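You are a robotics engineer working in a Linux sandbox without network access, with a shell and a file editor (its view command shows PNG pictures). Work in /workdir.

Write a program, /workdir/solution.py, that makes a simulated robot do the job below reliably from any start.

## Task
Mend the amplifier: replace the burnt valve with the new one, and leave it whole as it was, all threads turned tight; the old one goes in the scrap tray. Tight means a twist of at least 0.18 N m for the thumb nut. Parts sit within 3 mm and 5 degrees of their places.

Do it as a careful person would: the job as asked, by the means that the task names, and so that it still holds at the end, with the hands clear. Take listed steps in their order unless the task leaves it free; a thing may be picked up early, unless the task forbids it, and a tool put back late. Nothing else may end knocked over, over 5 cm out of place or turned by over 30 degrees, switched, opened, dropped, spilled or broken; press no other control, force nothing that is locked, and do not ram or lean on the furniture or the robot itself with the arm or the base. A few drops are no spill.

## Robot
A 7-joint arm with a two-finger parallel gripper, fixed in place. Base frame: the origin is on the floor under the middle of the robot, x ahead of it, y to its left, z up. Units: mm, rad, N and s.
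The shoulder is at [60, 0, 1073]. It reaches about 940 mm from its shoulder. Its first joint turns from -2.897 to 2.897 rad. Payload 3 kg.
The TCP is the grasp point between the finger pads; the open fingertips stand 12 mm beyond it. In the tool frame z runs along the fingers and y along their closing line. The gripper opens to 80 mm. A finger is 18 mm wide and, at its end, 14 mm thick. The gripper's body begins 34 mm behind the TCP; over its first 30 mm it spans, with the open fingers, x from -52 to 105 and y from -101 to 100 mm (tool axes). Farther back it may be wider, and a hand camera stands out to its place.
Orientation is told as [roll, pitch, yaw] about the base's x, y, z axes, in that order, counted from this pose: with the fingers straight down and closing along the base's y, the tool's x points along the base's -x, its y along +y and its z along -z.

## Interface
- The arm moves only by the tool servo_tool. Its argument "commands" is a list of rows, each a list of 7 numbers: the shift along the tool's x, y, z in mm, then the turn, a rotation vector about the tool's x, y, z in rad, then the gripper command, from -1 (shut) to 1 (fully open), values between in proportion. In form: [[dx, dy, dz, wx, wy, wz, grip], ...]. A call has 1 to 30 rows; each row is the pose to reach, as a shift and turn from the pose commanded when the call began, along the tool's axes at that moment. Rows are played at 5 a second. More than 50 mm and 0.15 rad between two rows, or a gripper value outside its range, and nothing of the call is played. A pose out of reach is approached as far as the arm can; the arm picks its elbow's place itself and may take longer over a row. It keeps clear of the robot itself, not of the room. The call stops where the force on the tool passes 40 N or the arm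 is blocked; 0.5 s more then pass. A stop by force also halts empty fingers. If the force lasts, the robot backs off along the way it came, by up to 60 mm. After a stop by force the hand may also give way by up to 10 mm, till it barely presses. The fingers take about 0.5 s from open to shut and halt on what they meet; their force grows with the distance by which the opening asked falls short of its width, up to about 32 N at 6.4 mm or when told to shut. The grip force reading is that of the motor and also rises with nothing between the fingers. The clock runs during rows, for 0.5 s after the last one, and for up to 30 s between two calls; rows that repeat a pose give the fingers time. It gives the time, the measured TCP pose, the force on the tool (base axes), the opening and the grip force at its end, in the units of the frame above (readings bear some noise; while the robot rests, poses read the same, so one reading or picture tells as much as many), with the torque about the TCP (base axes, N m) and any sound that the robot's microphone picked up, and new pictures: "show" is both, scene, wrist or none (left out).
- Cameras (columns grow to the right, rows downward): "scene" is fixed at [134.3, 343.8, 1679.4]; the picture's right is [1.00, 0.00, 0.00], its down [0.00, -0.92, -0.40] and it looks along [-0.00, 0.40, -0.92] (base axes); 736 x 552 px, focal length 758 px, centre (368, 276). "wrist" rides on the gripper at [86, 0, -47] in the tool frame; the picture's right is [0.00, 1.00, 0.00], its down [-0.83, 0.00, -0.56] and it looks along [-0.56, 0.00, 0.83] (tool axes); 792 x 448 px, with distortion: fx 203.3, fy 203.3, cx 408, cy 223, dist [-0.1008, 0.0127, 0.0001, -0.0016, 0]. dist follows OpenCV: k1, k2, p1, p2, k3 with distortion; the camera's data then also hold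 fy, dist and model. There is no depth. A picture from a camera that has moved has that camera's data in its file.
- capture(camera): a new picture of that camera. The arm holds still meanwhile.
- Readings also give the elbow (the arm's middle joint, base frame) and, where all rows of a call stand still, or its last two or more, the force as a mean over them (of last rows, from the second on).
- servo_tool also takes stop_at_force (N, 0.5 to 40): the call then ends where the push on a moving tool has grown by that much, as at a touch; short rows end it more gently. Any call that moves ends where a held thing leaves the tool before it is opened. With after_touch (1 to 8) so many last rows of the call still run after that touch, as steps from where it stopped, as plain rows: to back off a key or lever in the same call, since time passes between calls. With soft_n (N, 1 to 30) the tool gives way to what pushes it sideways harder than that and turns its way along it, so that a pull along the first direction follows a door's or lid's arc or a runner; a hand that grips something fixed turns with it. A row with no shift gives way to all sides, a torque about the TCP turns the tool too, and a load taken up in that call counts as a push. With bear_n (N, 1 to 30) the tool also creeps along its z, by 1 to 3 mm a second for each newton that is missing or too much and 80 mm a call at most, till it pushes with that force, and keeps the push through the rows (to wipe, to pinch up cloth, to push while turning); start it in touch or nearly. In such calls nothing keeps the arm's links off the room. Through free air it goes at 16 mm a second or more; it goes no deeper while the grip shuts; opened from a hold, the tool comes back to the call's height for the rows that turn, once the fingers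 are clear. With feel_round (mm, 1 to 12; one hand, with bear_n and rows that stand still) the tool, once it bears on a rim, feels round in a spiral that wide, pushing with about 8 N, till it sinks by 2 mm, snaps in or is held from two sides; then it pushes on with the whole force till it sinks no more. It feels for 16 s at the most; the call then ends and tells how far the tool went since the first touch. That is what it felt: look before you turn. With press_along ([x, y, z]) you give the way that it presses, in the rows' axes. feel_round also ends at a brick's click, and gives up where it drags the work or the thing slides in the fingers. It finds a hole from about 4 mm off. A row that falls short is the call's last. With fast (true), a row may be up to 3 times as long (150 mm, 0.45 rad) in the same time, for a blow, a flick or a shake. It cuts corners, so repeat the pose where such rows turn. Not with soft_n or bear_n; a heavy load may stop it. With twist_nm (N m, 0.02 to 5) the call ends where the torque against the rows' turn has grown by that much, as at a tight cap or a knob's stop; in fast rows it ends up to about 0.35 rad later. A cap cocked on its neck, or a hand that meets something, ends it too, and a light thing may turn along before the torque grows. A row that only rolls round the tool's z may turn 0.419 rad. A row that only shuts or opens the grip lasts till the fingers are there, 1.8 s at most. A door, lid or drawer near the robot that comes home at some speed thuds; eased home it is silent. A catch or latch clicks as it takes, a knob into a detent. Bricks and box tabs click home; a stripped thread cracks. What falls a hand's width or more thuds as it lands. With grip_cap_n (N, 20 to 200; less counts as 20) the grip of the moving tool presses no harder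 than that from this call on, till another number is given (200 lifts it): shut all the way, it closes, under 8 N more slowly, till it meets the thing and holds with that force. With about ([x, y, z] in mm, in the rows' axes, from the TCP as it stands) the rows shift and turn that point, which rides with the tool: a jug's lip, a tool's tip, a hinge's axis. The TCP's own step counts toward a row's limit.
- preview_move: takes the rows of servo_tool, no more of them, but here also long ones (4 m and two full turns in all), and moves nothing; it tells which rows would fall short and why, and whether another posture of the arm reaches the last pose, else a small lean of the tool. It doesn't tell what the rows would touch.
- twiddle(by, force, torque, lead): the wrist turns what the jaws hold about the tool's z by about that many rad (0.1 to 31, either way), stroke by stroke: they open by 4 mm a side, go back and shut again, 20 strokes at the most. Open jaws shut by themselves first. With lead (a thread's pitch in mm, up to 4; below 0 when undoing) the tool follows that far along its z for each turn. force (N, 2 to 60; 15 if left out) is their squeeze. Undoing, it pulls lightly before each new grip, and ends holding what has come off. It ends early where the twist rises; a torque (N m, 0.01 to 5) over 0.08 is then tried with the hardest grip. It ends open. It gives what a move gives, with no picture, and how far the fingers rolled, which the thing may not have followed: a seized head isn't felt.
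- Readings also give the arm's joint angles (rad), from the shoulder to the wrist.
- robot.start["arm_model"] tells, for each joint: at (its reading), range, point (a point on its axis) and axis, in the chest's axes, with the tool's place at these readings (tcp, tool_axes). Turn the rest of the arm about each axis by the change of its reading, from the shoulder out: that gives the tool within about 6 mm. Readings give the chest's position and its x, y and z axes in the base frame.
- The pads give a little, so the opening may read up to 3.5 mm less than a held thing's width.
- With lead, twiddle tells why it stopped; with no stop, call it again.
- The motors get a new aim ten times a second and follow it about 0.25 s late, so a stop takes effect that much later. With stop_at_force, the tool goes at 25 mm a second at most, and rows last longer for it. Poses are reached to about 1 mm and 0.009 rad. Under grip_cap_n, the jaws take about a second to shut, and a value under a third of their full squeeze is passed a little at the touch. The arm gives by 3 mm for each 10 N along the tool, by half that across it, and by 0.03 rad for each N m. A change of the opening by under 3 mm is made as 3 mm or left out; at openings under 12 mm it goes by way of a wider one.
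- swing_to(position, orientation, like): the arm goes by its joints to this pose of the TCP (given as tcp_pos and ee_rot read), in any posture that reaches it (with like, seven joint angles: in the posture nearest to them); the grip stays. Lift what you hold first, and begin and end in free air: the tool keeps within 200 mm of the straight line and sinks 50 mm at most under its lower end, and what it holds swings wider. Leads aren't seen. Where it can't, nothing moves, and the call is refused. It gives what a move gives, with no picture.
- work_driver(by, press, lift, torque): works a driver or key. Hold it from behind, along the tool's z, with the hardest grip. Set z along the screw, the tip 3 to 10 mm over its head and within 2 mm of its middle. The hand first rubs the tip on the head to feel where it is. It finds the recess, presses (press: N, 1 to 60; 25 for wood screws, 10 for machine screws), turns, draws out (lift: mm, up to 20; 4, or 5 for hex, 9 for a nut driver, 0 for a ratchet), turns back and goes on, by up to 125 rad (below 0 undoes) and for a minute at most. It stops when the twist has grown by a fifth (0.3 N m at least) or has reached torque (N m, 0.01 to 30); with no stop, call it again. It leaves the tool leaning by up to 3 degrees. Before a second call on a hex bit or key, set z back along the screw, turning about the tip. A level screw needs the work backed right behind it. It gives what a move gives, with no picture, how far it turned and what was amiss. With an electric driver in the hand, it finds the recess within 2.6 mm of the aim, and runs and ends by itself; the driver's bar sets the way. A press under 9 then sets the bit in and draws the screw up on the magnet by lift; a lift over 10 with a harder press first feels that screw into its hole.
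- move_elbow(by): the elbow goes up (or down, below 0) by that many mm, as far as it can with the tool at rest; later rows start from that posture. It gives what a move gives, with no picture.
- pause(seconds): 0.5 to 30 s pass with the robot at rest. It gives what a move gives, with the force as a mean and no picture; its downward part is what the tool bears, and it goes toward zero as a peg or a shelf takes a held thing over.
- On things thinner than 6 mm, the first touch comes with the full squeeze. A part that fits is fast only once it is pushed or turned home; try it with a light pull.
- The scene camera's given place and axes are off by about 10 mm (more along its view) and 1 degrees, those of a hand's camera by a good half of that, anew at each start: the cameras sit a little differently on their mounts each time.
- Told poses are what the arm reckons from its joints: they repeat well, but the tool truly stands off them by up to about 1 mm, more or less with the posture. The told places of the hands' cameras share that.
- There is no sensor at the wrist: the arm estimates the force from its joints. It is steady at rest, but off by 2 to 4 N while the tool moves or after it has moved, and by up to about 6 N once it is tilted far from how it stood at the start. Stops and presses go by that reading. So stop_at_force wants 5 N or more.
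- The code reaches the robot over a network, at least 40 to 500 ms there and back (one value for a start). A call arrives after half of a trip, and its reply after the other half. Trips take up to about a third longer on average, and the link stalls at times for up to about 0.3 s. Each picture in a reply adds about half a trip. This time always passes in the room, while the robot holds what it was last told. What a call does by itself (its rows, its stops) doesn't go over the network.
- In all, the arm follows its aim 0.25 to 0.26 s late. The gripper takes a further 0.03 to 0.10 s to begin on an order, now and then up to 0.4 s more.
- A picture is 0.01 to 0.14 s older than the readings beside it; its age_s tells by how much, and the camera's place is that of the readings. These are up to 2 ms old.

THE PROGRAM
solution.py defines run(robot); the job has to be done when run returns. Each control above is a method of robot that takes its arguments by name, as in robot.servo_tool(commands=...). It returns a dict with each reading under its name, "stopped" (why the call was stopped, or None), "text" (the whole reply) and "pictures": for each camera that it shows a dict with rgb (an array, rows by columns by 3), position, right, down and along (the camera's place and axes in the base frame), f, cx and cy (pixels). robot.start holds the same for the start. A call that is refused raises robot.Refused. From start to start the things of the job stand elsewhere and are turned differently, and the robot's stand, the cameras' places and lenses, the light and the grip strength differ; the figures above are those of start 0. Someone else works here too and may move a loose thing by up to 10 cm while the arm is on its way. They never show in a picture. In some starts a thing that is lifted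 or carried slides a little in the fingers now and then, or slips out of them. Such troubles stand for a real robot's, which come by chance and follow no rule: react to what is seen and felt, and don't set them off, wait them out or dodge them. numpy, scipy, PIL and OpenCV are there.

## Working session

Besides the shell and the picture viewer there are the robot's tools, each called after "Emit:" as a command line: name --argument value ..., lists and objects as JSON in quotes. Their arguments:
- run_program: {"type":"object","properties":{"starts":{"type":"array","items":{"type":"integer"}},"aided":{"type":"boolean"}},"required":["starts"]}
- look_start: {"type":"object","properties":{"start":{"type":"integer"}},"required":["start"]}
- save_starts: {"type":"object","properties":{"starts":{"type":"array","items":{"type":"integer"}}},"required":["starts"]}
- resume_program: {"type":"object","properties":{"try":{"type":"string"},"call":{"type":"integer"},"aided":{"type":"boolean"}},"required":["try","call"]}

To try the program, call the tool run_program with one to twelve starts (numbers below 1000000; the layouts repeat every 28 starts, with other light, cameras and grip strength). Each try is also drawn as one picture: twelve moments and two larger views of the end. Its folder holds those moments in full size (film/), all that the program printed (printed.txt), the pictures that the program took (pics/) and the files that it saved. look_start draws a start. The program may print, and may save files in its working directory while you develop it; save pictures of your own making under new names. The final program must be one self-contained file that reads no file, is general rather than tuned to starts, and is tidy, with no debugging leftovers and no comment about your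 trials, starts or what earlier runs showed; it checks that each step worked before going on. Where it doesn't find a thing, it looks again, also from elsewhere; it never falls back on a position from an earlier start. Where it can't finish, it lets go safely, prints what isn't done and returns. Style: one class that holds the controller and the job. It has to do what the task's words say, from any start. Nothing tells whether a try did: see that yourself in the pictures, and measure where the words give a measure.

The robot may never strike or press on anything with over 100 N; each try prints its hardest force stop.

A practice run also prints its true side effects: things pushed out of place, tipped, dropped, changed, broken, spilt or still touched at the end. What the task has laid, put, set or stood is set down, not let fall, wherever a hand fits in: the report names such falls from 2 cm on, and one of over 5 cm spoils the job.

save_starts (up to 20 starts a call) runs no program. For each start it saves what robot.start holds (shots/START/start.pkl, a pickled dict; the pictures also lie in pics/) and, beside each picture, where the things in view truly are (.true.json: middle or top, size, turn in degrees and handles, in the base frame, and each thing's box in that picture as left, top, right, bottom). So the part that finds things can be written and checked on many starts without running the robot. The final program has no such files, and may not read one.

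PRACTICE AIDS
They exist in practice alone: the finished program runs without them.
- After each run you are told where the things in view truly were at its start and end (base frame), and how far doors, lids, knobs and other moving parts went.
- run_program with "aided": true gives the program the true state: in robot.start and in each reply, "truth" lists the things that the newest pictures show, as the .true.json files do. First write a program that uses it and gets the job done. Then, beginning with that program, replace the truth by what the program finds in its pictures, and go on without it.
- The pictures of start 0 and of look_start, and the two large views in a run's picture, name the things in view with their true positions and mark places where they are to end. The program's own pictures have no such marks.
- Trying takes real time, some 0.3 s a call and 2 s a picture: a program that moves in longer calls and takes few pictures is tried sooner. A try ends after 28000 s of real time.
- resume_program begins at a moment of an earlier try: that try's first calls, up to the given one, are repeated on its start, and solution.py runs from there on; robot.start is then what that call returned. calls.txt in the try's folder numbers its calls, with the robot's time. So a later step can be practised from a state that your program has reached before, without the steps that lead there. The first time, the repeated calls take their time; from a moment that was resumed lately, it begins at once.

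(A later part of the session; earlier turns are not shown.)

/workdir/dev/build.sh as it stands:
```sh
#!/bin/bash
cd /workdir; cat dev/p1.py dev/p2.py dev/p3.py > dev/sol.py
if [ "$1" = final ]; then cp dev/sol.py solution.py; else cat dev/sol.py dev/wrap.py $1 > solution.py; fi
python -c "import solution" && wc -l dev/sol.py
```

```bash
cd /workdir && cat dev/p2.py && cat dev/wrap.py
```

```text
def skin(blocks, spacing):
    """Points spread over the faces of boxes."""
    clouds = []
    for box in blocks:
        axes = [np.linspace(-1, 1, int(2 * half / spacing) + 2) for half in box.half]
        grid = np.stack(np.meshgrid(*axes), -1).reshape(-1, 3)
        clouds.append(carry(box.pose, grid[abs(grid).max(1) == 1] * box.half))
    return np.vstack(clouds)


def clearance(points, blocks):
    """The least distance from points to boxes, negative inside one."""
    least = 99.
    for box in blocks:
        outside = abs(carry(inv(box.pose), points)) - box.half
        outside = outside[outside.max(1) < max(least, 0)]
        if len(outside):
            least = min(least, (norm(outside.clip(0), axis=1) + outside.max(1).clip(max=0)).min())
    return least


def overhead(x, y, z, yaw, tilt=0.):
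    """A tool pose with the fingers down and the camera looking toward yaw."""
    return shift(x, y, z) @ turn(z=yaw) @ turn(y=tilt) @ FINGERS_DOWN


def sideways(height, azimuth, slope):
    """A tool pose on an upright part's axis, coming from azimuth and pointing down by slope, camera on top."""
    return shift(z=height) @ turn(z=azimuth) @ turn(y=-math.pi / 2 - slope)


def finger_blocks(opening):
    return [block((-9, 9), (side * (opening / 2 + inner), side * (opening / 2 + outer)), z) for side in (-1, 1)
            for inner, outer, z in ((0, 14, (-10, 12)), (2, 23, (-22, -10)), (6, 31, (-34, -22)))]


def hand_points(opening):
    return np.vstack([skin(finger_blocks(opening), 4), HAND_BODY])


FINGERS_DOWN = turn(y=math.pi)
CAMERA_AT = (86, 0, -47)
PALM = block((-52, 32), (-101, 101), (-110, -34))
HAND_BODY = np.vstack([skin([block((-54, 34), (-103, 103), (-70, -32)), block((34, 110), (-24, 24), (-70, -32))], 10),
                       skin([block((-54, 34), (-103, 103), (-110, -70)), block((-55, 55), (-55, 55), (-230, -110))], 25)])

DECK, CAGE_TOP, CRUISE = 58, 150, 290
SOCKET = shift(36, 0, 47)
THREAD_PITCH, THREAD_LENGTH, TIGHT = .8, 5.5, .18
AMPLIFIER = [block((-135, 135), (-38, 122), (0, DECK)), block((2, 60), (-56, -38), (0, 44)),
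             block((64, 118), (64, 112), (DECK, 106)), block((-124, -54), (62, 114), (DECK, 120)),
             block((-14, 14), (74, 102), (DECK, 110)), block((-50, -22), (-14, 14), (DECK, 128))]
STUD = block((-2.5, 2.5), (-2.5, 2.5), (DECK, 163))
BENCH = block((-700, 900), (-210, 500), (-60, -2))
NEIGHBOURS = block((465, 900), (-210, 300), (0, 50))
FREE_BENCH = ((-165, 430), (-195, 115))
SEARCH_AREA = ((-200, 480), (-240, 200))
BENCH_VIEWS = [(20, -130, 300, 1.57), (290, -130, 300, 1.57)]
SPARE_VIEWS = [(150, -200, 280, 1.57), (340, 20, 280, 3.), (-110, -120, 280, .6), (90, 40, 320, 3.75)]

VALVE_BASE, VALVE_PLATE = (lathe((15.8, 11), (15.8, 32)), DARK), (lathe((8.5, 40), (8.5, 74)), DARK)
VALVE_DOME = (lathe(*[(14 * math.cos(a), 80 + 11 * math.sin(a)) for a in np.linspace(0, 1.5, 8)]), None)
VALVE = SimpleNamespace(
    width=27.5, blocks=[block((-10, 10), (-10, 10), (0, 11)), block((-14, 14), (-15, 15), (11, 91))],
    faces=[VALVE_BASE, VALVE_PLATE, VALVE_DOME], held_faces=[VALVE_BASE, VALVE_DOME],
    tint=DARK, level=15.5, rest=turn(y=math.pi / 2 + .035) @ shift(z=-40.5), yaws=np.radians(range(0, 360, 6)),
    pattern=[((-40, 34), (-22, 22), 0), ((-10, 34), (-14, 14), .15), ((-30, -8), (-16, 16), 1),
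             ((0, 34), (-8.5, 8.5), .5), ((-7, 0), (-8, 8), np.nan)])
CAGE_BLOCK = block((-60, 60), (-27, 27), (0, 92))
HOLDER_BLOCK = block((-30, 30), (-30, 30), (0, 18))
PARTS = {
    'new valve': VALVE,
    'burnt valve': VALVE,
    'nut': SimpleNamespace(
        width=25, blocks=[block((-11, 11), (-11, 11), (0, 16))], faces=[(lathe((12.5, 0), (12.5, 16)), YELLOW)],
        tint=YELLOW, level=10, rest=shift(z=-10), yaws=[0.],
        pattern=[((-21, 21), (-21, 21), 0), ((-13, 13), (-6, 6), 1), ((-6, 6), (-13, 13), 1), ((-10, 10), (-10, 10), 1)]),
    'cage': SimpleNamespace(
        width=54, blocks=[CAGE_BLOCK], faces=[(corners(CAGE_BLOCK), DARK)],
        tint=DARK, level=85, rest=shift(z=-85), yaws=np.radians(range(0, 180, 6)),
        pattern=[((-76, 76), (-42, 42), 0), ((-62, 62), (-29, 29), 1)]),
    'tray': SimpleNamespace(
        blocks=[block((-75, 75), (-55, 55), (0, 2))] + [block((70 * k, 75 * k), (-55, 55), (0, 30)) for k in (-1, 1)]
        + [block((-75, 75), (50 * k, 55 * k), (0, 30)) for k in (-1, 1)],
        faces=[(np.vstack([lathe((13, 0), (14.5, 30)) + [60 * a, 40 * b, 0] for a in (-1, 1) for b in (-1, 1)]), RED)],
        tint=RED, level=22, rest=shift(z=-22), yaws=np.radians(range(0, 180, 6)),
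        pattern=[((-90, 90), (-70, 70), 0), ((-75, 75), (-55, 55), 1)]),
    'holder': SimpleNamespace(
        blocks=[HOLDER_BLOCK], faces=[(corners(HOLDER_BLOCK), WOOD)],
        tint=WOOD, level=16, rest=shift(z=-16), yaws=np.radians(range(0, 90, 10)),
        pattern=[((-42, 42), (-42, 42), 0), ((-30, 30), (-30, 30), 1), ((-9, 9), (-9, 9), np.nan)]),
}

# The closed amplifier as it shows in a picture: its outlines, and patches with their darkness.
CLOSED_CAGE = placed(shift(z=DECK), [CAGE_BLOCK])
AMPLIFIER_FACES = [(lathe((12.5, CAGE_TOP), (12.5, CAGE_TOP + 16)), YELLOW), (corners(CLOSED_CAGE[0]), DARK),
                   (corners(block((-135, 135), (-38, 122), (DECK, DECK))), None),
                   (corners(block((-135, 135), (-38, -38), (8, DECK))), BEIGE)]
AMPLIFIER_SHADES = np.array([
    (a, b, z, darkness) for x, y, z, darkness in (
        ((-55, 55), (18, 24), CAGE_TOP, 1), ((-55, 55), (-24, -18), CAGE_TOP, 1), ((-57, -30), (-24, 24), CAGE_TOP, 1),
        ((30, 57), (-24, 24), CAGE_TOP, 1), ((68, 114), (74, 100), 106, 1), ((-120, -58), (74, 100), 120, 1),
        ((85, 130), (-33, 30), DECK, 0), ((-130, -85), (-33, 30), DECK, 0), ((-50, -20), (108, 118), DECK, 0),
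        ((25, 55), (108, 118), DECK, 0), ((-125, 125), (-38, -38), 50, -.3), ((-125, 125), (-90, -70), 0, -.2))
    for a in np.linspace(*x, 6) for b in np.linspace(*y, 3)])


# ======== practice-only logging ========
import pickle as _pk, traceback as _tb, time as _time
_Base = Mender
_fit = fit_outlines
_ST = SimpleNamespace(n=0, calls=0, tag='', truth={}, fits=[], save=True)
def _draw(view, pose, faces, blockers):
    ps = []
    for s, t in faces:
        P, px, n = outline(view, pose, s); seen = carry(pose, P)
        ps.append(px[in_frame(view, px) & ~hidden(seen, view.hand, 3) & ~hidden(seen, placed(pose, blockers), 1)])
    a = np.vstack(ps + [project(view, pose[None, :3, 3]).clip(5, 440)]); x0, y0 = np.maximum(a.min(0) - 25, 0).astype(int); x1, y1 = (a.max(0) + 25).astype(int)
    im = (255 * (view.rgb[y0:y1, x0:x1, ::-1] / 255) ** .7).astype(np.uint8); sc = 320 / max(im.shape[:2])
    im = cv2.resize(im, None, fx=sc, fy=sc, interpolation=cv2.INTER_CUBIC)
    for p in a: cv2.circle(im, tuple(np.round((p - [x0, y0] + .5) * sc - .5).astype(int).tolist()), 1, (0, 255, 0), -1)
    out = np.zeros((322, 322, 3), np.uint8); out[:im.shape[0], :im.shape[1]] = im; return out
def fit_outlines(views, pose_in, faces, spread, reaches, blockers=()):
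    x, share = _fit(views, pose_in, faces, spread, reaches, blockers)
    _ST.last = (views[-1], pose_in(x, views[-1]), faces, blockers, share) if views else None
    return x, share
class _Rob:
    def __init__(s, robot): s.r = robot; s.start = robot.start; s.Refused = robot.Refused; s.seen(robot.start)
    def seen(s, r):
        for t in r.get('truth') or []: _ST.truth[t['name']] = dict(t, call=_ST.calls)
    def __getattr__(s, name):
        def f(**kw):
            try: r = getattr(s.r, name)(**kw)
            except s.Refused as e: print('   refused', name, e); raise
            _ST.calls += 1; s.seen(r)
            extra = [l for l in r.get('text', '').split('\n') if 'heard' in l]
            st = r.get('stopped')
            if extra or (st and 'as much as was asked' not in st): print('   !', _ST.calls, name, st, extra, r.get('tcp_pos'), r.get('grip_width'))
            return r
        return f
_TN = {'nut': ('thumb nut', 8), 'cage': ('valve cage', 46), 'tray': ('scrap', 4), 'holder': ('valve holder', 9), 'new valve': ('new valve', 45.5), 'burnt valve': ('burnt valve', 45.5)}
def _f(a, n=1): return str(np.round(np.array(a, float), n).tolist()).replace(' ', '')
class Mender(_Base):
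    def __init__(s, robot):
        super().__init__(_Rob(robot)); s.depth = 0; s.tiles = []; s.pics = []
    def err(s, name, pose):
        t = _ST.truth.get(_TN[name][0])
        if not t or t['call'] < _ST.calls - 1: return ''
        return f"err {_f(carry(pose, [0, 0, _TN[name][1]]) - carry(inv(s.frame), t.get('centre', t.get('top'))))} tilt {t.get('tilt')} vs {math.degrees(math.acos(min(1, pose[2, 2]))):.1f}"
    def tile(s, tag):
        if _ST.last:
            im = _draw(*_ST.last[:4]); cv2.putText(im, f'{_ST.calls} {tag} {_ST.last[4]:.2f}', (3, 14), 0, .45, (0, 0, 255), 1); s.tiles.append(im)
    def look(s, camera='wrist'):
        v = super().look(camera)
        s.pics.append(dict(call=_ST.calls, stack=[f.name for f in _tb.extract_stack()[-14:-1] if f.name != 'w'], view={**vars(v), 'rgb': v.rgb.astype(np.uint8)}, tool=s.tool, frame=s.frame, mount=s.mount, held=s.held, in_hand=s.in_hand, where=dict(s.where), width=s.reply['grip_width'], truth={k: t for k, t in _ST.truth.items() if t['call'] == _ST.calls}))
        return v
    def finish(s):
        _pk.dump(s.pics, open('pics.pkl', 'wb'))
        if s.tiles:
            t = s.tiles + [np.zeros_like(s.tiles[0])] * (-len(s.tiles) % 6); cv2.imwrite('fits.png', np.vstack([np.hstack(t[i:i + 6]) for i in range(0, len(t), 6)]))
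def _wrap(name, after=None):
    base = getattr(_Base, name, None)
    if base is None: return
    def w(s, *a, **k):
        if after is None: print(f"{_ST.calls} t{s.reply['time']:.0f} > {name} {[x for x in a if isinstance(x, str)]}")
        before = s.in_hand
        r = base(s, *a, **k)
        if after: print('  ', _ST.calls, name, after(s, a, r, before))
        return r
    setattr(Mender, name, w)
for _n in 'find_amplifier plan_side unscrew_nut park lift_cage locate pull_valve lay_in_tray take_new_valve shift_valve slide_valve seat_valve pick_up fit_cage start_nut screw_nut tighten_nut recover inspect'.split(): _wrap(_n)
def _ml(s, a, r, before):
    s.tile(s.held); d = s.in_hand @ inv(before)
    return f"{s.held} share {_ST.last[4]:.2f} moved {_f(d[:3, 3])} {_f(np.degrees(rotvec(d)))} w {s.reply['grip_width']} {s.err(s.held, s.load)}"
_wrap('measure_load', _ml)
def _do(s, a, r, b):
    s.tile('descend ' + a[0]); return f"{a[0]} share {_ST.last[4]:.2f} tool {_f(s.tool[:3, 3])} open {s.opening}"
_wrap('descend_on', _do)
_wrap('spot', lambda s, a, r, b: f"{a[0]} {None if r is None else _f(r[:3, 3]) + ' ' + s.err(a[0], r)}")
_wrap('feel', lambda s, a, r, b: f"{r} at {_f(s.tool[:3, 3])} goal {_f(a[0][:3, 3])} F {s.reply['force']}")
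_wrap('twiddle', lambda s, a, r, b: f"{_f(s.tool[:3, 3])} {r} rolled {s.reply.get('fingers rolled')} w {s.reply['grip_width']}")
_wrap('stroke', lambda s, a, r, b: f"{r[8:].mean():.3f} {_f(r, 2)}")
_wrap('calibrate', lambda s, a, r, b: f"{r} share {_ST.last and _ST.last[4]:.2f} {s.err('cage', shift(z=DECK)) if 'valve cage' in _ST.truth else ''} mount {_f(s.mount[:3, 3])}")
_wrap('let_go', lambda s, a, r, b: f"tool {_f(s.tool[:3, 3])}")
def run(robot):
    m = Mender(robot); t0 = _time.process_time()
    try: m.mend()
    except Exception: print('FAILED', _tb.format_exc())
    print('END calls', _ST.calls, 'time', m.reply['time'], 'cpu', round(_time.process_time() - t0), 'side', m.side and round(math.degrees(m.side.azimuth)), m.side and _f(m.side.joints, 2))
    m.finish()
```

```bash
cd /workdir && sed -n 1,420p dev/p3.py
```

```text
class Mender:
    """Controls the arm and does the job."""

    def __init__(self, robot):
        self.robot = robot
        self.reply = robot.start
        self.arm = robot.start['arm_model']
        self.limits = np.array(self.arm['range'])
        self.chest = shift(*robot.start['chest position']) @ np.block(
            [[np.array(robot.start['chest axes']).T, np.zeros((3, 1))], [np.zeros((1, 3)), 1]])
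        self.opening = 80.
        self.frame = np.eye(4)   # the amplifier in the robot's base frame
        self.mount = np.eye(4)   # the hand camera's true pose, seen from its told pose
        self.where = {}          # poses of the things that are not in the hand
        self.home = {}           # poses of the parts as they sat on the amplifier
        self.held = None         # the name of the part in the hand
        self.in_hand = None      # its pose in the tool frame
        self.side = None         # how the hand comes at the valve socket

    # ---- Readings

    @property
    def tool(self):
        pose = shift(*self.reply['tcp_pos'])
        pose[:3, :3] = Rotation.from_euler('xyz', self.reply['ee_rot']).as_matrix()
        return inv(self.frame) @ pose @ FINGERS_DOWN

    @property
    def load(self):
        """The pose of the part in the hand."""
        return self.tool @ self.in_hand

    def view(self, picture, on_hand=True):
        told = shift(*picture['position'])
        told[:3, :3] = Rotation.from_matrix(np.array([picture[k] for k in ('right', 'down', 'along')]).T).as_matrix()
        eye = inv(told @ self.mount if on_hand else told) @ self.frame
        return SimpleNamespace(
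            rgb=picture['rgb'].astype(np.float32), told=told, eye=eye,
            focal=np.array([picture['f'], picture.get('fy', picture['f'])]),
            centre=np.array([picture['cx'], picture['cy']]), dist=picture.get('dist', [0.] * 5),
            hand=placed(eye @ self.tool, finger_blocks(self.reply['grip_width']) + [PALM]) if on_hand else [])

    def look(self, camera='wrist'):
        return self.view(self.robot.capture(camera=camera)['pictures'][camera], camera == 'wrist')

    # ---- The arm's kinematics

    def links(self, joints):
        """The tool's pose, and each joint's axis and a point on it."""
        pose, axes, points = inv(self.frame) @ self.chest, [], []
        for angle, at, axis, point in zip(joints, self.arm['at'], self.arm['axis'], self.arm['point']):
            axes.append(pose[:3, :3] @ axis)
            points.append(carry(pose, point))
            step = turn(*np.multiply(axis, angle - at))
            step[:3, 3] = point - step[:3, :3] @ point
            pose = pose @ step
        tool = shift(*self.arm['tcp'])
        tool[:3, :3] = np.array(self.arm['tool_axes']).T
        return pose @ tool, np.array(axes), np.array(points)

    def posture(self, goal, seed=None):
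        """Joint angles that reach a pose well inside their ranges, or None."""
        middle, half = self.limits.mean(1), np.ptp(self.limits, axis=1) / 2
        x, y, _ = (self.frame @ goal)[:3, 3] - self.chest[:3, 3] - self.arm['point'][0]
        wrists = [0] if goal[2, 2] < -.7 else [-1.8, 1.8]
        seeds = [[math.atan2(y, x), .3, 0, 1.9, wrist, .9, roll] for wrist in wrists for roll in (-2.7, -.8, 1.1)]
        best, least = None, np.inf
        for joints in np.array(seeds if seed is None else [seed], float):
            for step in range(45):
                tool, axes, points = self.links(joints)
                miss = np.r_[(goal - tool)[:3, 3] / 300, rotvec(goal @ inv(tool))]
                slope = np.vstack([np.cross(axes, tool[:3, 3] - points).T / 300, axes.T])
                inverse = slope.T @ inv(slope @ slope.T + 1e-3 * np.eye(6))
                strain = (joints - middle) / half
                relax = (-strain ** 9 - [0, 0, .25 * joints[2], 0, 0, 0, 0]) * .4 * (step < 38)
                change = inverse @ miss + relax - inverse @ (slope @ relax)
                joints = np.clip(joints + change / max(1, abs(change).max() / .4), *(self.limits + [.08, -.08]).T)
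            cost = (strain ** 10).sum() + .1 * joints[2] ** 2
            if norm(miss) < .003 and cost < least:
                best, least = joints, cost
        return best

    def arm_points(self, joints):
        """Points on the forearm and wrist."""
        tool, _, points = self.links(joints)
        spine = np.vstack([np.linspace(points[3], points[5], 8), np.linspace(points[5], carry(tool, (0, 0, -210)), 3)])
        ball = np.array([p for p in itertools.product((-1, 0, 1), repeat=3) if any(p)])
        return (spine[:, None] + 62 * ball / norm(ball, axis=1, keepdims=True)).reshape(-1, 3)

    def obstacles(self, *ignored):
        behind = max([128.] + [max(corners(b)[:, 1]) + 5 for b in self.blocks_of('tray')])
        leaflet = block((-300, 900), (0, 200), (0, 310), shift(y=behind) @ turn(x=-.45))
        things = [b for name in self.where if name not in ignored for b in self.blocks_of(name)]
        return AMPLIFIER + [STUD, BENCH, NEIGHBOURS, leaflet] + things

    def blocks_of(self, name):
        return placed(self.where[name], PARTS[name].blocks) if name in self.where else []

    # ---- Motion

    def play(self, rows, **options):
        """Plays rows of shifts and turns in the tool frame. Returns whether they ran to their end."""
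        commands = [[*map(float, row), self.opening / 40 - 1] for row in rows]
        self.reply = self.robot.servo_tool(commands=commands, **options)
        return not self.reply['stopped']

    def jaws(self, opening):
        self.opening = float(opening)
        self.play(np.zeros((2, 6)))

    def nudge(self, x=0., y=0., z=0., yaw=0., **options):
        """A small step from the commanded pose, along the amplifier's axes."""
        axes = self.tool[:3, :3].T
        return self.play([np.r_[axes @ (x, y, z), axes @ (0, 0, yaw)]], **options)

    def move(self, goal, step=30., **options):
        """Goes straight to a pose. Returns whether nothing stopped the arm."""
        for _ in range(8):
            way = inv(self.tool) @ goal
            way = np.r_[way[:3, 3], rotvec(way)]
            count = max(1, math.ceil(max(norm(way[:3]) / step, norm(way[3:]) / .14)))
            if not self.play([way * k / count for k in range(1, min(count, 30) + 1)], **options):
                return False
            if count <= 30:
                break
        return True

    def miss(self, goal):
        """How far the tool is from a pose, with a degree counted as a millimetre."""
        way = inv(self.tool) @ goal
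        return max(norm(way[:3, 3]), math.degrees(norm(rotvec(way))))

    def arrive(self, goal, within=1.5):
        """Goes straight to a pose through free air and settles there."""
        for _ in range(4):
            if self.miss(goal) < within or not self.move(goal):
                break
        self.check_grip()
        if self.miss(goal) > 4:
            raise RuntimeError('the arm could not reach its goal')

    def feel(self, goal, force=8., step=1.5):
        """Creeps to a pose. Returns whether something stopped the hand twice at the same place."""
        last = None
        for _ in range(5):
            if self.move(goal, step, stop_at_force=force):
                self.check_grip()
                return False
            self.check_grip()
            if last is not None and norm((self.tool - last)[:3, 3]) < 1:
                break
            last = self.tool
        return True

    def rise(self, height):
        if self.tool[2, 3] < height - 3:
            self.move(shift(z=height - self.tool[2, 3]) @ self.tool)
        self.check_grip()

    def swing(self, goal, joints):
        pose = self.frame @ goal
        self.reply = self.robot.swing_to(
            position=pose[:3, 3].tolist(), like=joints.tolist(),
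            orientation=Rotation.from_matrix((pose @ FINGERS_DOWN)[:3, :3]).as_euler('xyz').tolist())

    def travel(self, goal, joints=None, within=1.5):
        """Goes up, swings over at the lowest height that clears everything, and comes down to a pose."""
        joints = self.posture(goal, joints)
        if joints is None:
            raise RuntimeError('a pose is out of reach')
        start, blocks = self.tool, self.obstacles()
        points = hand_points(self.reply['grip_width'])[::3]
        if self.held:
            points = np.vstack([points, carry(self.in_hand, skin(PARTS[self.held].blocks, 10))])
        lowest = min(start[2, 3], goal[2, 3])
        for height in np.arange(lowest, max(lowest + 1, CRUISE + 100), 25):
            ends = [shift(z=max(0, height - pose[2, 3])) @ pose for pose in (start, goal)]
            first, last = self.posture(ends[0], self.reply['joint angles']), self.posture(ends[1], joints)
            if last is None:
                continue
            path = np.linspace(self.reply['joint angles'] if first is None else first, last, 25)
            if all(clearance(np.vstack([carry(self.links(q)[0], points), self.arm_points(q)]), blocks) > 22
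                   for q in path):
                self.rise(height)
                try:
                    self.swing(ends[1], last)
                except self.robot.Refused:
                    start = self.tool
                    continue
                self.check_grip()
                if self.miss(ends[1]) > 10:
                    raise RuntimeError('the arm was stopped on its way')
                return self.arrive(goal, within)
        raise RuntimeError('there is no free way to a pose')

    def look_from(self, x, y, z, yaw, tilt=0.):
        """A picture with the hand camera at that place, or None if it can't get there."""
        for change in (0, .5, -.5):
            goal = shift(x, y, z) @ overhead(0, 0, 0, yaw + change, tilt) @ shift(*np.negative(CAMERA_AT))
            if clearance(carry(goal, hand_points(self.opening)), self.obstacles()) > 15 and \
                    self.posture(goal) is not None:
                self.travel(goal)
                return self.look()
        return None

    # ---- Finding the amplifier

    def spot_amplifier(self, view):
        """The amplifier's pose in the view's frame of reference, or None. It shows by its nut on the dark cage."""
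        eye = inv(view.eye)[:3, 3]
        level = (inv(self.frame) @ self.chest)[2, 3] - 170
        reach = (eye[2] - level) * 1.6
        rgb, points, valid = ground_plan(view, level, [(c - reach, c + reach) for c in eye[:2]], 3)
        score, _ = match_plan(shade(rgb, YELLOW), valid, PARTS['nut'].pattern, [0.], 3, .05)
        best, highest = None, .5
        darkness = AMPLIFIER_SHADES[:, 3]
        for cell in peaks(score, 10, .25):
            poses = [shift(*eye + (points[cell] - eye) * scale) @ turn(z=yaw) @ shift(z=-CAGE_TOP - 12)
                     for scale in np.linspace(.7, 1.3, 19) for yaw in np.radians(range(0, 360, 5))]
            pixels = np.array([project(view, carry(view.eye @ pose, AMPLIFIER_SHADES[:, :3])) for pose in poses])
            seen = shade(colours(view, pixels), DARK)
            likeness = seen @ (darkness - darkness.mean()) / len(darkness) / darkness.std() / np.sqrt(seen.var(1) + .01)
            if likeness.max() > .4:
                guess = poses[likeness.argmax()]
                x, share = fit_outlines([view], lambda x, v: v.eye @ guess @ shift(*x[:3]) @ turn(z=x[3]),
                                        AMPLIFIER_FACES, [30, 30, 60, .1], (12, 8, 4, 2), AMPLIFIER + CLOSED_CAGE)
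                if share > highest:
                    best, highest = guess @ shift(*x[:3]) @ turn(z=x[3]), share
        return best

    def sightings(self):
        """Yields poses of the amplifier in the base frame: from the first pictures, then from a sweep of the arm."""
        start, pictures = self.tool, self.robot.start['pictures']
        views = [self.view(pictures['scene'], False), self.view(pictures['wrist'])]
        for angle in (None, .7, -.7, 1.4, -1.4, 2.1, -2.1):
            if angle is not None:
                self.frame, self.where = np.eye(4), {}
                goal = turn(z=angle) @ start
                joints = self.posture(goal)
                if joints is None:
                    continue
                self.rise(start[2, 3])
                self.swing(goal, joints)
                views = [self.look('scene'), self.look()]
            yield from [pose for pose in [self.spot_amplifier(view) for view in views] if pose is not None]

    def find_amplifier(self):
        """Makes the amplifier the frame of reference and calibrates the hand camera on it."""
        for self.frame in self.sightings():
            self.where = {'cage': shift(z=DECK), 'nut': shift(z=CAGE_TOP)}
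            view = self.look_from(0, -150, 370, 1.57)
            pose = view and self.spot_amplifier(view)
            if pose is not None and norm(pose[:3, 3]) < 120:
                self.frame = self.frame @ pose
                if self.calibrate([view]):
                    return
        raise RuntimeError('the amplifier was not found')

    def calibrate(self, views):
        spots = [(-110, -70, 290, .3), (0, -250, 250, 1.57, -.5), (120, -30, 290, 3.), (80, 60, 310, 3.9),
                 (-30, -20, 310, 1.57, .35), (-70, 50, 310, -.7)] + BENCH_VIEWS
        views = views + [view for view in (self.look_from(*spot) for spot in spots) if view]
        share = 0
        for count, reaches in ((1, (20, 10)), (2, (10, 6)), (4, (5, 3, 2, 2))):
            x, share = fit_outlines(
                views, lambda x, v: inv(v.told @ self.mount @ motion(x)) @ self.frame @ shift(*x[6:9]) @ turn(z=x[9]),
                AMPLIFIER_FACES[:count], [5] * 3 + [.01] * 3 + [10] * 3 + [.05], reaches, AMPLIFIER + CLOSED_CAGE)
            self.mount, self.frame = self.mount @ motion(x), self.frame @ shift(*x[6:9]) @ turn(z=x[9])
        for view in views:
            view.eye = inv(view.told @ self.mount) @ self.frame
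        if share < .6 or len(views) < 5:
            self.mount = np.eye(4)
            return False
        self.note_things(views[-2:], ('tray', 'holder', 'new valve'))
        return True

    # ---- Finding loose things

    def refine(self, name, pose, views, reaches=(4, 3, 2), rise=.3):
        """Fits a resting thing's place and yaw to the views. Returns its pose and how well it fits."""
        def moved(x):
            return shift(*pose[:3, 3] + x[:3]) @ turn(z=x[3]) @ shift(*-pose[:3, 3]) @ pose

        blockers = placed(inv(pose), AMPLIFIER + (self.blocks_of('cage') if name != 'cage' else []))
        x, share = fit_outlines(views, lambda x, view: view.eye @ moved(x), PARTS[name].faces,
                                [5, 5, rise, .15 if name != 'nut' else 1e-6], reaches, blockers)
        return moved(x), share

    def is_burnt(self, pose, view):
        """Whether a valve's glass is brown."""
        glass = np.array([(0, 0, z) for z in range(44, 72, 2)])
        red, _, blue = np.median(colours(view, project(view, carry(view.eye @ pose, glass))[None])[0], 0)
        return red > 1.45 * blue

    def spot(self, name, views, area=SEARCH_AREA, floor=0.):
        """The pose of a thing that rests at that height within the area, or None."""
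        part, best, highest = PARTS[name], None, .3
        for view in views:
            rgb, points, valid = ground_plan(view, floor + part.level, area, 2)
            blocks = AMPLIFIER + (self.blocks_of('cage') if name != 'cage' else [])
            valid &= ~hidden(carry(view.eye, points.reshape(-1, 3)), placed(view.eye, blocks), 0).reshape(valid.shape)
            if valid.sum() < 200:
                continue
            score, yaws = match_plan(shade(rgb, part.tint), valid, part.pattern, part.yaws, 2, .08)
            for cell in peaks(score, 3, .35):
                pose, share = self.refine(name, shift(*points[cell]) @ turn(z=yaws[cell]) @ part.rest, views,
                                          (4, 3, 2) if part is VALVE else (10, 5, 3, 2))
                if part is VALVE and self.is_burnt(pose, view) != (name == 'burnt valve'):
                    continue
                if share * score[cell] > highest:
                    best, highest = pose, share * score[cell]
        return best

    def note_things(self, views, names):
        for name in names:
            pose = self.spot(name, views)
            if pose is not None:
                self.where[name] = pose
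            else:
                self.where.pop(name, None)

    def locate(self, name):
        """Looks closely at a loose thing, and searches the bench if it isn't where it was."""
        views = []
        for spots in [[], BENCH_VIEWS] + [[spot] for spot in SPARE_VIEWS]:
            if spots:
                views = views[-1:] + [view for view in (self.look_from(*spot) for spot in spots) if view]
                self.note_things(views, [name])
            if name in self.where:
                x, y, _ = carry(self.where[name], corners(PARTS[name].blocks[-1]).mean(0))
                height = 290 if name in ('cage', 'tray') else 225
                close = [self.look_from(x + dx, y - 45, height, yaw) for dx, yaw in ((-35, 1.2), (35, 1.95))]
                close = [view for view in close if view]
                pose = self.spot(name, close, ((x - 150, x + 150), (y - 150, y + 150)))
                if pose is not None:
                    self.where[name] = pose
                    return close
                del self.where[name]
        raise RuntimeError(f'the {name} was not found')

    # ---- Taking and laying down

    def check_grip(self):
        if self.held and self.reply['grip_width'] < 15:
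            name, self.where[self.held], self.held = self.held, self.load, None
            raise RuntimeError(f'the {name} slipped out of the fingers')

    def shut_on(self, name):
        self.jaws(0)
        if abs(self.reply['grip_width'] - PARTS[name].width) > 6:
            raise RuntimeError(f'the fingers missed the {name}')
        self.in_hand = inv(self.tool) @ self.where.pop(name)
        self.held = name

    def let_go(self, opening):
        if self.held:
            self.where[self.held], self.held = self.load, None
        self.jaws(opening)

    def measure_load(self):
        """Measures how the part sits between the fingers. Returns how well its outline fits."""
        view, part = self.look(), PARTS[self.held]
        guess = self.in_hand
        faces = getattr(part, 'held_faces', part.faces)
        blockers = [block((-10, 10), (-10, 10), (33, 76))] if part is VALVE else []
        x, share = fit_outlines([view], lambda x, v: v.eye @ self.tool @ motion(x) @ guess, faces,
                                [3, 1, 3, .01, .05, .02], (10, 6, 3, 2, 2), blockers)
        self.in_hand = motion(x) @ guess
        return share

    def descend_on(self, name, hold, opening, views):
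        """Brings the open fingers round a thing, after a last look from just above it."""
        self.jaws(opening)
        self.travel(shift(z=45) @ self.where[name] @ hold)
        view = self.look()
        pose, share = self.refine(name, self.where[name], [view], (8, 4, 2))
        if share < .4:
            raise RuntimeError(f'the {name} is no longer where it was')
        self.where[name], _ = self.refine(name, self.where[name], views + [view])
        goal = self.where[name] @ hold
        self.arrive(shift(z=32) @ goal, .5)
        if self.feel(goal, step=3) and self.tool[2, 3] > goal[2, 3] + 4:
            raise RuntimeError(f'something is in the way of the fingers at the {name}')
        self.arrive(shift(z=max(0, self.tool[2, 3] - goal[2, 3])) @ goal, .6)

    def choose(self, options):
        """The reachable one with the highest score among (score, tool pose, ...) options, or None."""
        for option in sorted(options, key=lambda option: -option[0])[:40]:
            if self.posture(option[1]) is not None and self.posture(shift(z=200) @ option[1]) is not None:
                return option
        return None

    def lay_down(self, goal, opening):
        """Lowers the held part at a tool pose till it rests, lets go and rises."""
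        self.travel(shift(z=15) @ goal)
        if not self.feel(shift(z=-12) @ goal, 7):
            raise RuntimeError(f'nothing bears the {self.held}')
        self.let_go(opening)
        self.rise(self.tool[2, 3] + 45)

    def kept_free(self):
        """Points that the arm will pass through later."""
        clouds = [self.side.points]
        if 'new valve' in self.where:
            clouds.append(carry(self.where['new valve'] @ sideways(62, math.pi, .14), hand_points(44)))
        if 'tray' in self.where:
            clouds.append(carry(self.where['tray'], skin([block((-100, 100), (-105, 105), (55, 120)),
                                                          block((-80, 80), (-60, 60), (0, 55))], 15)))
        return np.vstack(clouds)

    def park(self):
        """Sets the nut or the cage down on a free part of the bench."""
        part, opening = PARTS[self.held], PARTS[self.held].width + 20
        blocks, later, options = self.obstacles(), self.kept_free(), []
        blocks = [b for b in blocks if b is not BENCH]
        points = np.vstack([carry(inv(self.in_hand), hand_points(opening)[::3]), skin(part.blocks, 10)])
        tool_yaw = math.atan2(*inv(self.in_hand)[1::-1, 0])
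        (x0, x1), (y0, y1) = FREE_BENCH
```

```bash
cd /workdir && sed -n '421,$p' dev/p3.py
```

```text
        for x, y, yaw in itertools.product(range(x0, x1, 20), range(y0, y1, 20), np.arange(4) * math.pi / 2):
            pose = shift(x, y) @ turn(z=yaw - tool_yaw)
            foot = carry(pose, corners(part.blocks[0]))
            edge = min(foot[:, 0].min() - x0, x1 - foot[:, 0].max(), foot[:, 1].min() - y0, y1 - foot[:, 1].max())
            if edge < 0 or clearance(foot, blocks) < 12:
                continue
            gap = clearance(carry(pose, points), blocks)
            if gap > 10:
                score = min(gap, 35) + min(clearance(later, placed(pose, part.blocks)), 35) + min(edge, 40) / 3
                turned = norm(rotvec(pose @ inv(self.load)))
                options.append((score - math.hypot(x, y) / 100 - turned, pose @ inv(self.in_hand)))
        choice = self.choose(options)
        if choice is None:
            raise RuntimeError(f'there is no room for the {self.held}')
        self.lay_down(choice[1], opening)

    def pick_up(self, name, height):
        """Takes the nut or the cage from the bench, from above."""
        views, opening = self.locate(name), PARTS[name].width + 20
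        blocks, points = [b for b in self.obstacles(name) if b is not BENCH], hand_points(opening)
        holds = [overhead(0, 0, height, yaw) for yaw in np.radians(range(0, 360, 30 if name == 'nut' else 180))]
        options = [(min(clearance(carry(self.where[name] @ hold, points), blocks), 20)
                    - norm(rotvec(inv(self.tool) @ self.where[name] @ hold)), self.where[name] @ hold, hold)
                   for hold in holds]
        choice = self.choose([option for option in options if option[0] > 0])
        if choice is None:
            raise RuntimeError(f'the fingers have no room round the {name}')
        self.descend_on(name, choice[2], opening, views)
        self.shut_on(name)
        self.rise(self.tool[2, 3] + 30)

    # ---- The nut

    def over_stud(self, height):
        """The tool's pose over the nut's place, with the wrist in the middle of its range."""
        x, y, _ = carry(inv(self.frame) @ self.chest, self.arm['point'][0])
        return overhead(*self.home['nut'][:2, 3], height, math.atan2(-y, -x) + .3)

    def twiddle(self, **options):
        self.reply = self.robot.twiddle(**options)
        return self.reply['stopped'] or ''

    def unscrew_nut(self):
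        self.home['nut'] = self.where['nut']
        self.descend_on('nut', inv(self.home['nut']) @ self.over_stud(CAGE_TOP + 15), 42, [])
        self.shut_on('nut')
        self.measure_load()
        self.home['nut'], self.home_height = shift(*self.load[:3, 3]), self.tool[2, 3]
        self.let_go(36)
        for _ in range(8):
            self.arrive(self.over_stud(self.tool[2, 3]), .6)
            if 'come off' in self.twiddle(by=-12.5, force=20, lead=-THREAD_PITCH, torque=.6):
                self.opening, self.held = 0., 'nut'
                del self.where['nut']
                self.rise(CAGE_TOP + 50)
                self.measure_load()
                return
            self.opening = 36.
        raise RuntimeError('the nut does not come off')

    def start_nut(self):
        """Lowers the held nut over the stud onto the start of its thread."""
        self.travel(self.over_stud(CAGE_TOP + 45))
        self.measure_load()
        facing = self.over_stud(0)
        for dx, dy in [(0, 0)] + [(r * math.cos(a), r * math.sin(a)) for r in (1.3, 2.6) for a in np.arange(0, 6.28, 1.4 / r)]:
            offset = carry(facing @ shift(dx, dy), self.in_hand[:3, 3]) - facing[:3, 3]
            goal = shift(*-offset) @ self.over_stud(self.home['nut'][2, 3])
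            self.arrive(shift(z=17) @ goal, .35)
            self.feel(goal, 7)
            if self.tool[2, 3] < goal[2, 3] + THREAD_LENGTH + 3:
                return
            self.rise(goal[2, 3] + 20)
        raise RuntimeError('the nut does not go over the stud')

    def screw_nut(self):
        self.start_nut()
        self.where['nut'], self.held = self.home['nut'], None
        for _ in range(8):
            stop = self.twiddle(by=12.5, force=15, lead=THREAD_PITCH, torque=.22)
            self.opening = 36.
            self.arrive(self.over_stud(max(self.tool[2, 3], self.home_height)), .6)
            if stop:
                break

    def stroke(self, count):
        """Turns the wrist clockwise in small steps. Returns the twist read after each."""
        twists = []
        for _ in range(count):
            self.nudge(yaw=-.04)
            twists.append(self.reply['moment'][2])
        return np.array(twists)

    def tighten_nut(self):
        start = self.over_stud(self.home_height) @ turn(z=-.4)
        self.arrive(start, .5)
        idle = self.stroke(20)[4:].mean()
        for _ in range(4):
            self.arrive(start, .5)
            self.jaws(0)
            twist = self.stroke(20)[8:].mean() - idle
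            self.jaws(40)
            if twist > TIGHT + .04:
                return
        raise RuntimeError('the nut does not come tight')

    # ---- The cage

    def lift_cage(self):
        holds = [overhead(0, 0, 77, yaw) for yaw in (math.pi, 0)]
        choice = self.choose([(-k, self.where['cage'] @ hold, hold) for k, hold in enumerate(holds)])
        self.descend_on('cage', choice[2], 74, [])
        self.shut_on('cage')
        self.measure_load()
        self.home['cage'], self.cage_tool = self.load, self.tool
        self.move(shift(z=20) @ self.tool, 5)
        self.rise(CAGE_TOP + 120)

    def fit_cage(self):
        self.measure_load()
        self.travel(shift(z=135) @ self.cage_tool)
        self.measure_load()
        if (self.load[:3, 0] @ self.home['cage'][:3, 0]) < 0:
            self.in_hand = self.in_hand @ turn(z=math.pi)
        goal = self.home['cage'] @ inv(self.in_hand)
        self.arrive(shift(z=115) @ goal, .5)
        if self.feel(shift(z=20) @ goal, step=4):
            raise RuntimeError('the cage does not go over the valves')
        self.arrive(shift(z=18) @ goal, .35)
        self.feel(shift(z=-4) @ goal)
        if self.tool[2, 3] > goal[2, 3] + 1.8:
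            raise RuntimeError('the cage does not sit down')
        self.let_go(74)
        self.rise(CAGE_TOP + 50)

    # ---- The valves

    def plan_side(self):
        """Chooses the direction from which the hand takes a valve in the socket."""
        best = -np.inf
        blocks = self.obstacles('cage', 'nut')
        for azimuth in np.radians([-35, -42, -50, -57, -87, -92]):
            goal = SOCKET @ sideways(65, azimuth, .14)
            joints = self.posture(goal)
            if joints is None or self.posture(shift(z=130) @ goal @ shift(z=-60), joints) is None:
                continue
            hand = np.vstack([carry(goal @ shift(z=-back), hand_points(34)) for back in (0, 30, 60)])
            arm = np.vstack([self.arm_points(joints), carry(shift(*-60 * goal[:3, 2]), self.arm_points(joints))])
            gap = min(clearance(hand, blocks), clearance(arm, blocks) - 5)
            score = min(gap, 5) + 20 * min(.4, abs(joints[:, None] - self.limits).min())
            if gap > 1 and score > best:
                best, self.side = score, SimpleNamespace(azimuth=azimuth, joints=joints, points=np.vstack([hand, arm]))
        if self.side is None:
            raise RuntimeError('the valve socket is out of reach')

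    def pull_valve(self):
        self.where['burnt valve'] = SOCKET
        goal = SOCKET @ sideways(65, self.side.azimuth, .14)
        self.jaws(34)
        self.travel(goal @ shift(z=-55), self.side.joints)
        view = self.look()
        x, share = fit_outlines([view], lambda x, v: v.eye @ shift(*x) @ SOCKET, VALVE.held_faces, [2, 2, .5], (5, 3, 2))
        self.where['burnt valve'] = shift(*x) @ SOCKET
        goal = shift(*x) @ goal
        self.arrive(goal @ shift(z=-30), .5)
        self.feel(goal, step=3)
        self.arrive(goal, .5)
        self.shut_on('burnt valve')
        self.measure_load()
        self.home['valve'] = self.load
        self.move(shift(z=25) @ self.tool, 2)
        self.rise(self.tool[2, 3] + 80)
        self.measure_load()

    def lying(self, x, y, floor, yaw):
        return shift(x, y, floor + VALVE.level) @ turn(z=yaw) @ VALVE.rest

    def rolled_under_hand(self):
        """The held valve's pose in the tool frame, rolled about its axis so that its -x side faces the palm."""
        z = inv(self.in_hand)[:3, 2]
        return self.in_hand @ turn(z=math.atan2(z[1], z[0]))

    def lay_in_tray(self):
        self.in_hand = self.rolled_under_hand()
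        tray, blocks, points = self.where['tray'], self.obstacles(), hand_points(42)
        valve, options = skin(VALVE.blocks, 8), []
        walls = self.blocks_of('tray')[1:]
        for x, y, yaw, dip in itertools.product((-15, -5, 5, 15), (-12, 0, 12), np.radians([0, 25, 155, 180, 205, 335]),
                                                (0, .07)):
            pose = tray @ self.lying(x, y, 4, yaw) @ shift(z=11) @ turn(y=-dip) @ shift(z=-11)
            goal = pose @ inv(self.in_hand)
            gap = min(clearance(carry(shift(z=2) @ goal, points), blocks) + 3, clearance(carry(pose, valve), walls))
            options.append((gap - 10 * dip, goal))
        choice = self.choose([option for option in options if option[0] > 2])
        if choice is None:
            raise RuntimeError('the hand has no room over the tray')
        self.lay_down(choice[1], 42)

    def valve_holds(self, pose, holds, openings):
        """Options (clearance, tool pose, hold, opening) for taking a lying valve."""
        blocks = [b for b in self.obstacles('new valve') if b is not BENCH]
        return [(min(clearance(carry(pose @ hold, hand_points(opening)), blocks), opening / 2 - 14) - penalty,
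                 pose @ hold, hold, opening) for hold, penalty in holds for opening in openings]

    def take_new_valve(self):
        """Takes the new valve near its dome, with the camera on the dome's side, as the socket needs it."""
        ready = [(shift(x=-1.5) @ sideways(height, math.pi, slope), abs(height - 63) / 8 + abs(slope - .14) * 10)
                 for height in (60, 63, 66, 69) for slope in (.08, .14)]
        for _ in range(4):
            views = self.locate('new valve')
            self.note_things(views, ['holder'])
            pose = self.where['new valve']
            choice = self.choose([o for o in self.valve_holds(pose, ready, (36, 44)) if o[0] > 2])
            if choice:
                self.descend_on('new valve', *choice[2:], views)
                self.shut_on('new valve')
                self.rise(self.tool[2, 3] + 30)
                self.measure_load()
                return
            self.shift_valve(views, ready[3:4])
        raise RuntimeError('the new valve cannot be taken')

    def shift_valve(self, views, ready):
        """Lays a badly placed valve where the hand has room to take it well."""
        pose = self.where['new valve']
        for lift in (1.5, 17):
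            holds = [(shift(x=-lift) @ sideways(height, math.pi, 0) @ turn(z=flip) @ turn(y=lean), abs(height - 45) / 20)
                     for height in (40, 47, 54, 61, 68) for flip in (0, math.pi) for lean in (0, .15)]
            choice = self.choose([o for o in self.valve_holds(pose, holds, (36, 44)) if o[0] > .5])
            if choice:
                break
        else:
            raise RuntimeError('the fingers have no room round the new valve')
        self.descend_on('new valve', *choice[2:], views)
        self.shut_on('new valve')
        (x0, x1), (y0, y1) = FREE_BENCH
        blocks, options = [b for b in self.obstacles() if b is not BENCH], []
        valve = skin(VALVE.blocks, 10)
        for x, y, yaw in itertools.product(range(x0 + 55, x1 - 50, 25), range(y0 + 55, y1 - 50, 25), np.radians(range(0, 360, 45))):
            spot = self.lying(x, y, 0, yaw)
            if clearance(carry(spot, valve), blocks) > 25:
                gap = clearance(np.vstack([carry(spot @ hold, hand_points(44)[::3]) for hold in (ready[0][0], inv(self.in_hand))]), blocks)
                cost = norm((spot - pose)[:3, 3]) / 30 + norm(rotvec(inv(pose) @ spot))
                options.append((min(gap, 15) - cost, spot @ ready[0][0], spot))
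        choice = self.choose(options)
        if choice is None:
            raise RuntimeError('there is no room for the new valve')
        self.rise(self.tool[2, 3] + 20)
        self.lay_down(choice[2] @ inv(self.in_hand), 44)

    def seat_valve(self):
        self.in_hand = self.rolled_under_hand()
        seat = shift(*self.home['valve'][:3, 3]) @ turn(z=self.side.azimuth + math.pi)
        self.travel(shift(z=45) @ seat @ inv(self.in_hand), self.side.joints)
        self.measure_load()
        self.in_hand = self.rolled_under_hand()
        for dx, dy in [(0, 0), (2, 0), (-2, 0), (4, 0), (-4, 0), (0, 2), (0, -2)]:
            goal = seat @ shift(dx, dy) @ inv(self.in_hand)
            self.arrive(shift(z=17) @ goal, .4)
            self.feel(goal, 7)
            if self.tool[2, 3] < goal[2, 3] + 8:
                break
            self.rise(goal[2, 3] + 20)
        else:
            raise RuntimeError('the valve does not go into the socket')
        idle = self.reply['force'][2]
        for _ in range(25):
            self.nudge(z=-1.2)
            if 'snap' in self.reply['text'] or self.reply['force'][2] > 28:
                break
        if 'snap' not in self.reply['text']:
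            raise RuntimeError('the valve does not snap home')
        self.let_go(34)
        self.move(self.tool @ shift(z=-55), 10)

    # ---- The job

    def mend(self):
        self.find_amplifier()
        self.plan_side()
        self.unscrew_nut()
        self.park()
        self.lift_cage()
        self.park()
        self.locate('tray')
        self.pull_valve()
        self.lay_in_tray()
        self.take_new_valve()
        self.seat_valve()
        self.pick_up('cage', 77)
        self.fit_cage()
        self.pick_up('nut', 15)
        self.screw_nut()
        self.tighten_nut()
        self.rise(CRUISE)


def run(robot):
    Mender(robot).mend()
```

```bash
cd /workdir && dev/build.sh
```

```text
1048 dev/sol.py
```

Emit:
run_program --starts '[0]' --aided true

```text
start 0: the program ran to its end; ended at 365 s after 85 calls; force stops 0; side effects: none; picture: runs/018_start0/film.png
truly, at the start (base frame, mm): valve cage middle [40.0, 706.0, 844.0], turned 0.0 degrees; rectifier middle [4.0, 706.0, 828.0], turned 0.0 degrees; new valve middle [122.0, 600.0, 755.0], turned -27.0 degrees; thumb nut middle [40.0, 706.0, 898.0], turned 0.0 degrees; burnt valve middle [76.0, 706.0, 833.0], turned 0.0 degrees; scrap top [295.0, 753.0, 744.0], turned 0.0 degrees; valve holder middle [260.0, 608.0, 749.0], turned 0.0 degrees; machine head middle [527.0, 579.0, 764.0], turned -8.0 degrees
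truly, at the end (base frame, mm): valve cage middle [396.0, 592.0, 786.0], turned 0.0 degrees; rectifier middle [4.0, 706.0, 828.0], turned 0.0 degrees; new valve middle [122.0, 600.0, 755.0], turned -27.0 degrees; thumb nut middle [-45.0, 562.0, 748.0], turned -33.0 degrees; burnt valve middle [76.0, 706.0, 833.0], turned 0.0 degrees; scrap top [295.0, 753.0, 744.0], turned 0.0 degrees; amplifier chassis middle [40.0, 740.0, 821.0], turned 0.0 degrees; leaflet middle [177.0, 962.0, 873.0], turned -2.0 degrees; valve holder middle [260.0, 608.0, 749.0], turned 0.0 degrees; scrap tray middle [295.0, 753.0, 755.0], turned 0.0 degrees
lt 0 vs 0.0
   18 spot new valve [98.1,-63.5,16.8] err [-1.1,1.4,-1.0] tilt 92 vs 92.0
   18 calibrate True share 0.31 err [-0.3,1.2,-1.2] tilt 0 vs 0.0 mount [3.5,-4.1,5.8]
18 t40 > plan_side []
18 t40 > unscrew_nut []
   28 feel False at [0.4,-0.7,165.3] goal [-0.3,-0.6,165.1] F [1.0, 0.5, 0.9]
   29 descend_on nut share 0.64 tool [-0.8,-0.9,165.4] open 42.0
   31 measure_load nut share 0.45 moved [-2.7,0.2,0.7] [-0.1,-0.0,0.0] w 25.2 err [-1.7,3.1,-1.8] tilt 0 vs 0.1
   32 let_go tool [-0.9,-0.7,165.4]
   34 twiddle [0.3,-1.3,167.2]  rolled -12.497 w 40.2
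   36 twiddle [0.2,-1.2,169.0]  rolled -12.497 w 39.9
   39 twiddle [0.2,-1.7,172.1]  rolled -12.497 w 38.8
   ! 41 twiddle it has come off its thread and is still held [] [41.6, 702.9, 916.3] 24.8
   41 twiddle [1.9,-4.3,177.5] it has come off its thread and is still held rolled -3.491 w 24.8
   43 measure_load nut share 0.82 moved [-5.4,-0.3,5.2] [0.0,5.2,0.0] w 24.8 err [7.3,-9.1,-5.6] tilt 0 vs 5.2
43 t254 > park []
   48 feel True at [-85.0,-143.3,18.4] goal [-84.7,-143.9,8.7] F [0.3, 1.1, 0.7]
   49 let_go tool [-85.0,-143.4,18.5]
50 t276 > lift_cage []
   60 feel False at [0.0,-0.7,135.3] goal [0.2,-0.7,135.0] F [0.2, 0.3, -0.3]
   60 descend_on cage share 0.90 tool [0.0,-0.7,135.3] open 74.0
   62 measure_load cage share 0.95 moved [0.6,-0.2,-0.2] [0.1,-0.3,-0.0] w 53.9 err [0.3,0.7,-1.0] tilt 0 vs 0.4
64 t300 > park []
   68 feel True at [355.4,-115.0,77.2] goal [354.3,-115.3,65.1] F [2.2, 1.0, 0.5]
   69 let_go tool [355.5,-115.0,77.2]
70 t316 > locate ['tray']
   70 spot tray None
   77 spot tray [255.7,47.2,0.2] err [0.4,1.4,-1.0] tilt None vs 0.0
   77 spot tray None
   79 spot tray [256.0,47.3,0.2] err [0.6,1.5,-1.0] tilt None vs 0.0
   79 spot tray None
   81 spot tray [255.9,46.3,0.8] err [0.5,0.6,-0.4] tilt None vs 0.0
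   81 spot tray None
   83 spot tray [255.8,46.2,0.7] err [0.5,0.5,-0.5] tilt None vs 0.0
   83 spot tray None
   85 spot tray [260.8,46.0,-0.0] err [5.5,0.2,-1.2] tilt None vs 0.0
   85 spot tray None
FAILED Traceback (most recent call last):
  File "solution.py", line 1130, in run
    try: m.mend()
         ~~~~~~^^
  File "solution.py", line 1034, in mend
    self.locate('tray')
    ~~~~~~~~~~~^^^^^^^^
  File "solution.py", line 1110, in w
    r = base(s, *a, **k)
  File "solution.py", line 670, in locate
    raise RuntimeError(f'the {name} was not found')
RuntimeError: the tray was not found

END calls 85 time 364.0 cpu 50 side -42 [1.3,0.8,0.05,1.78,1.91,1.17,0.53]
```

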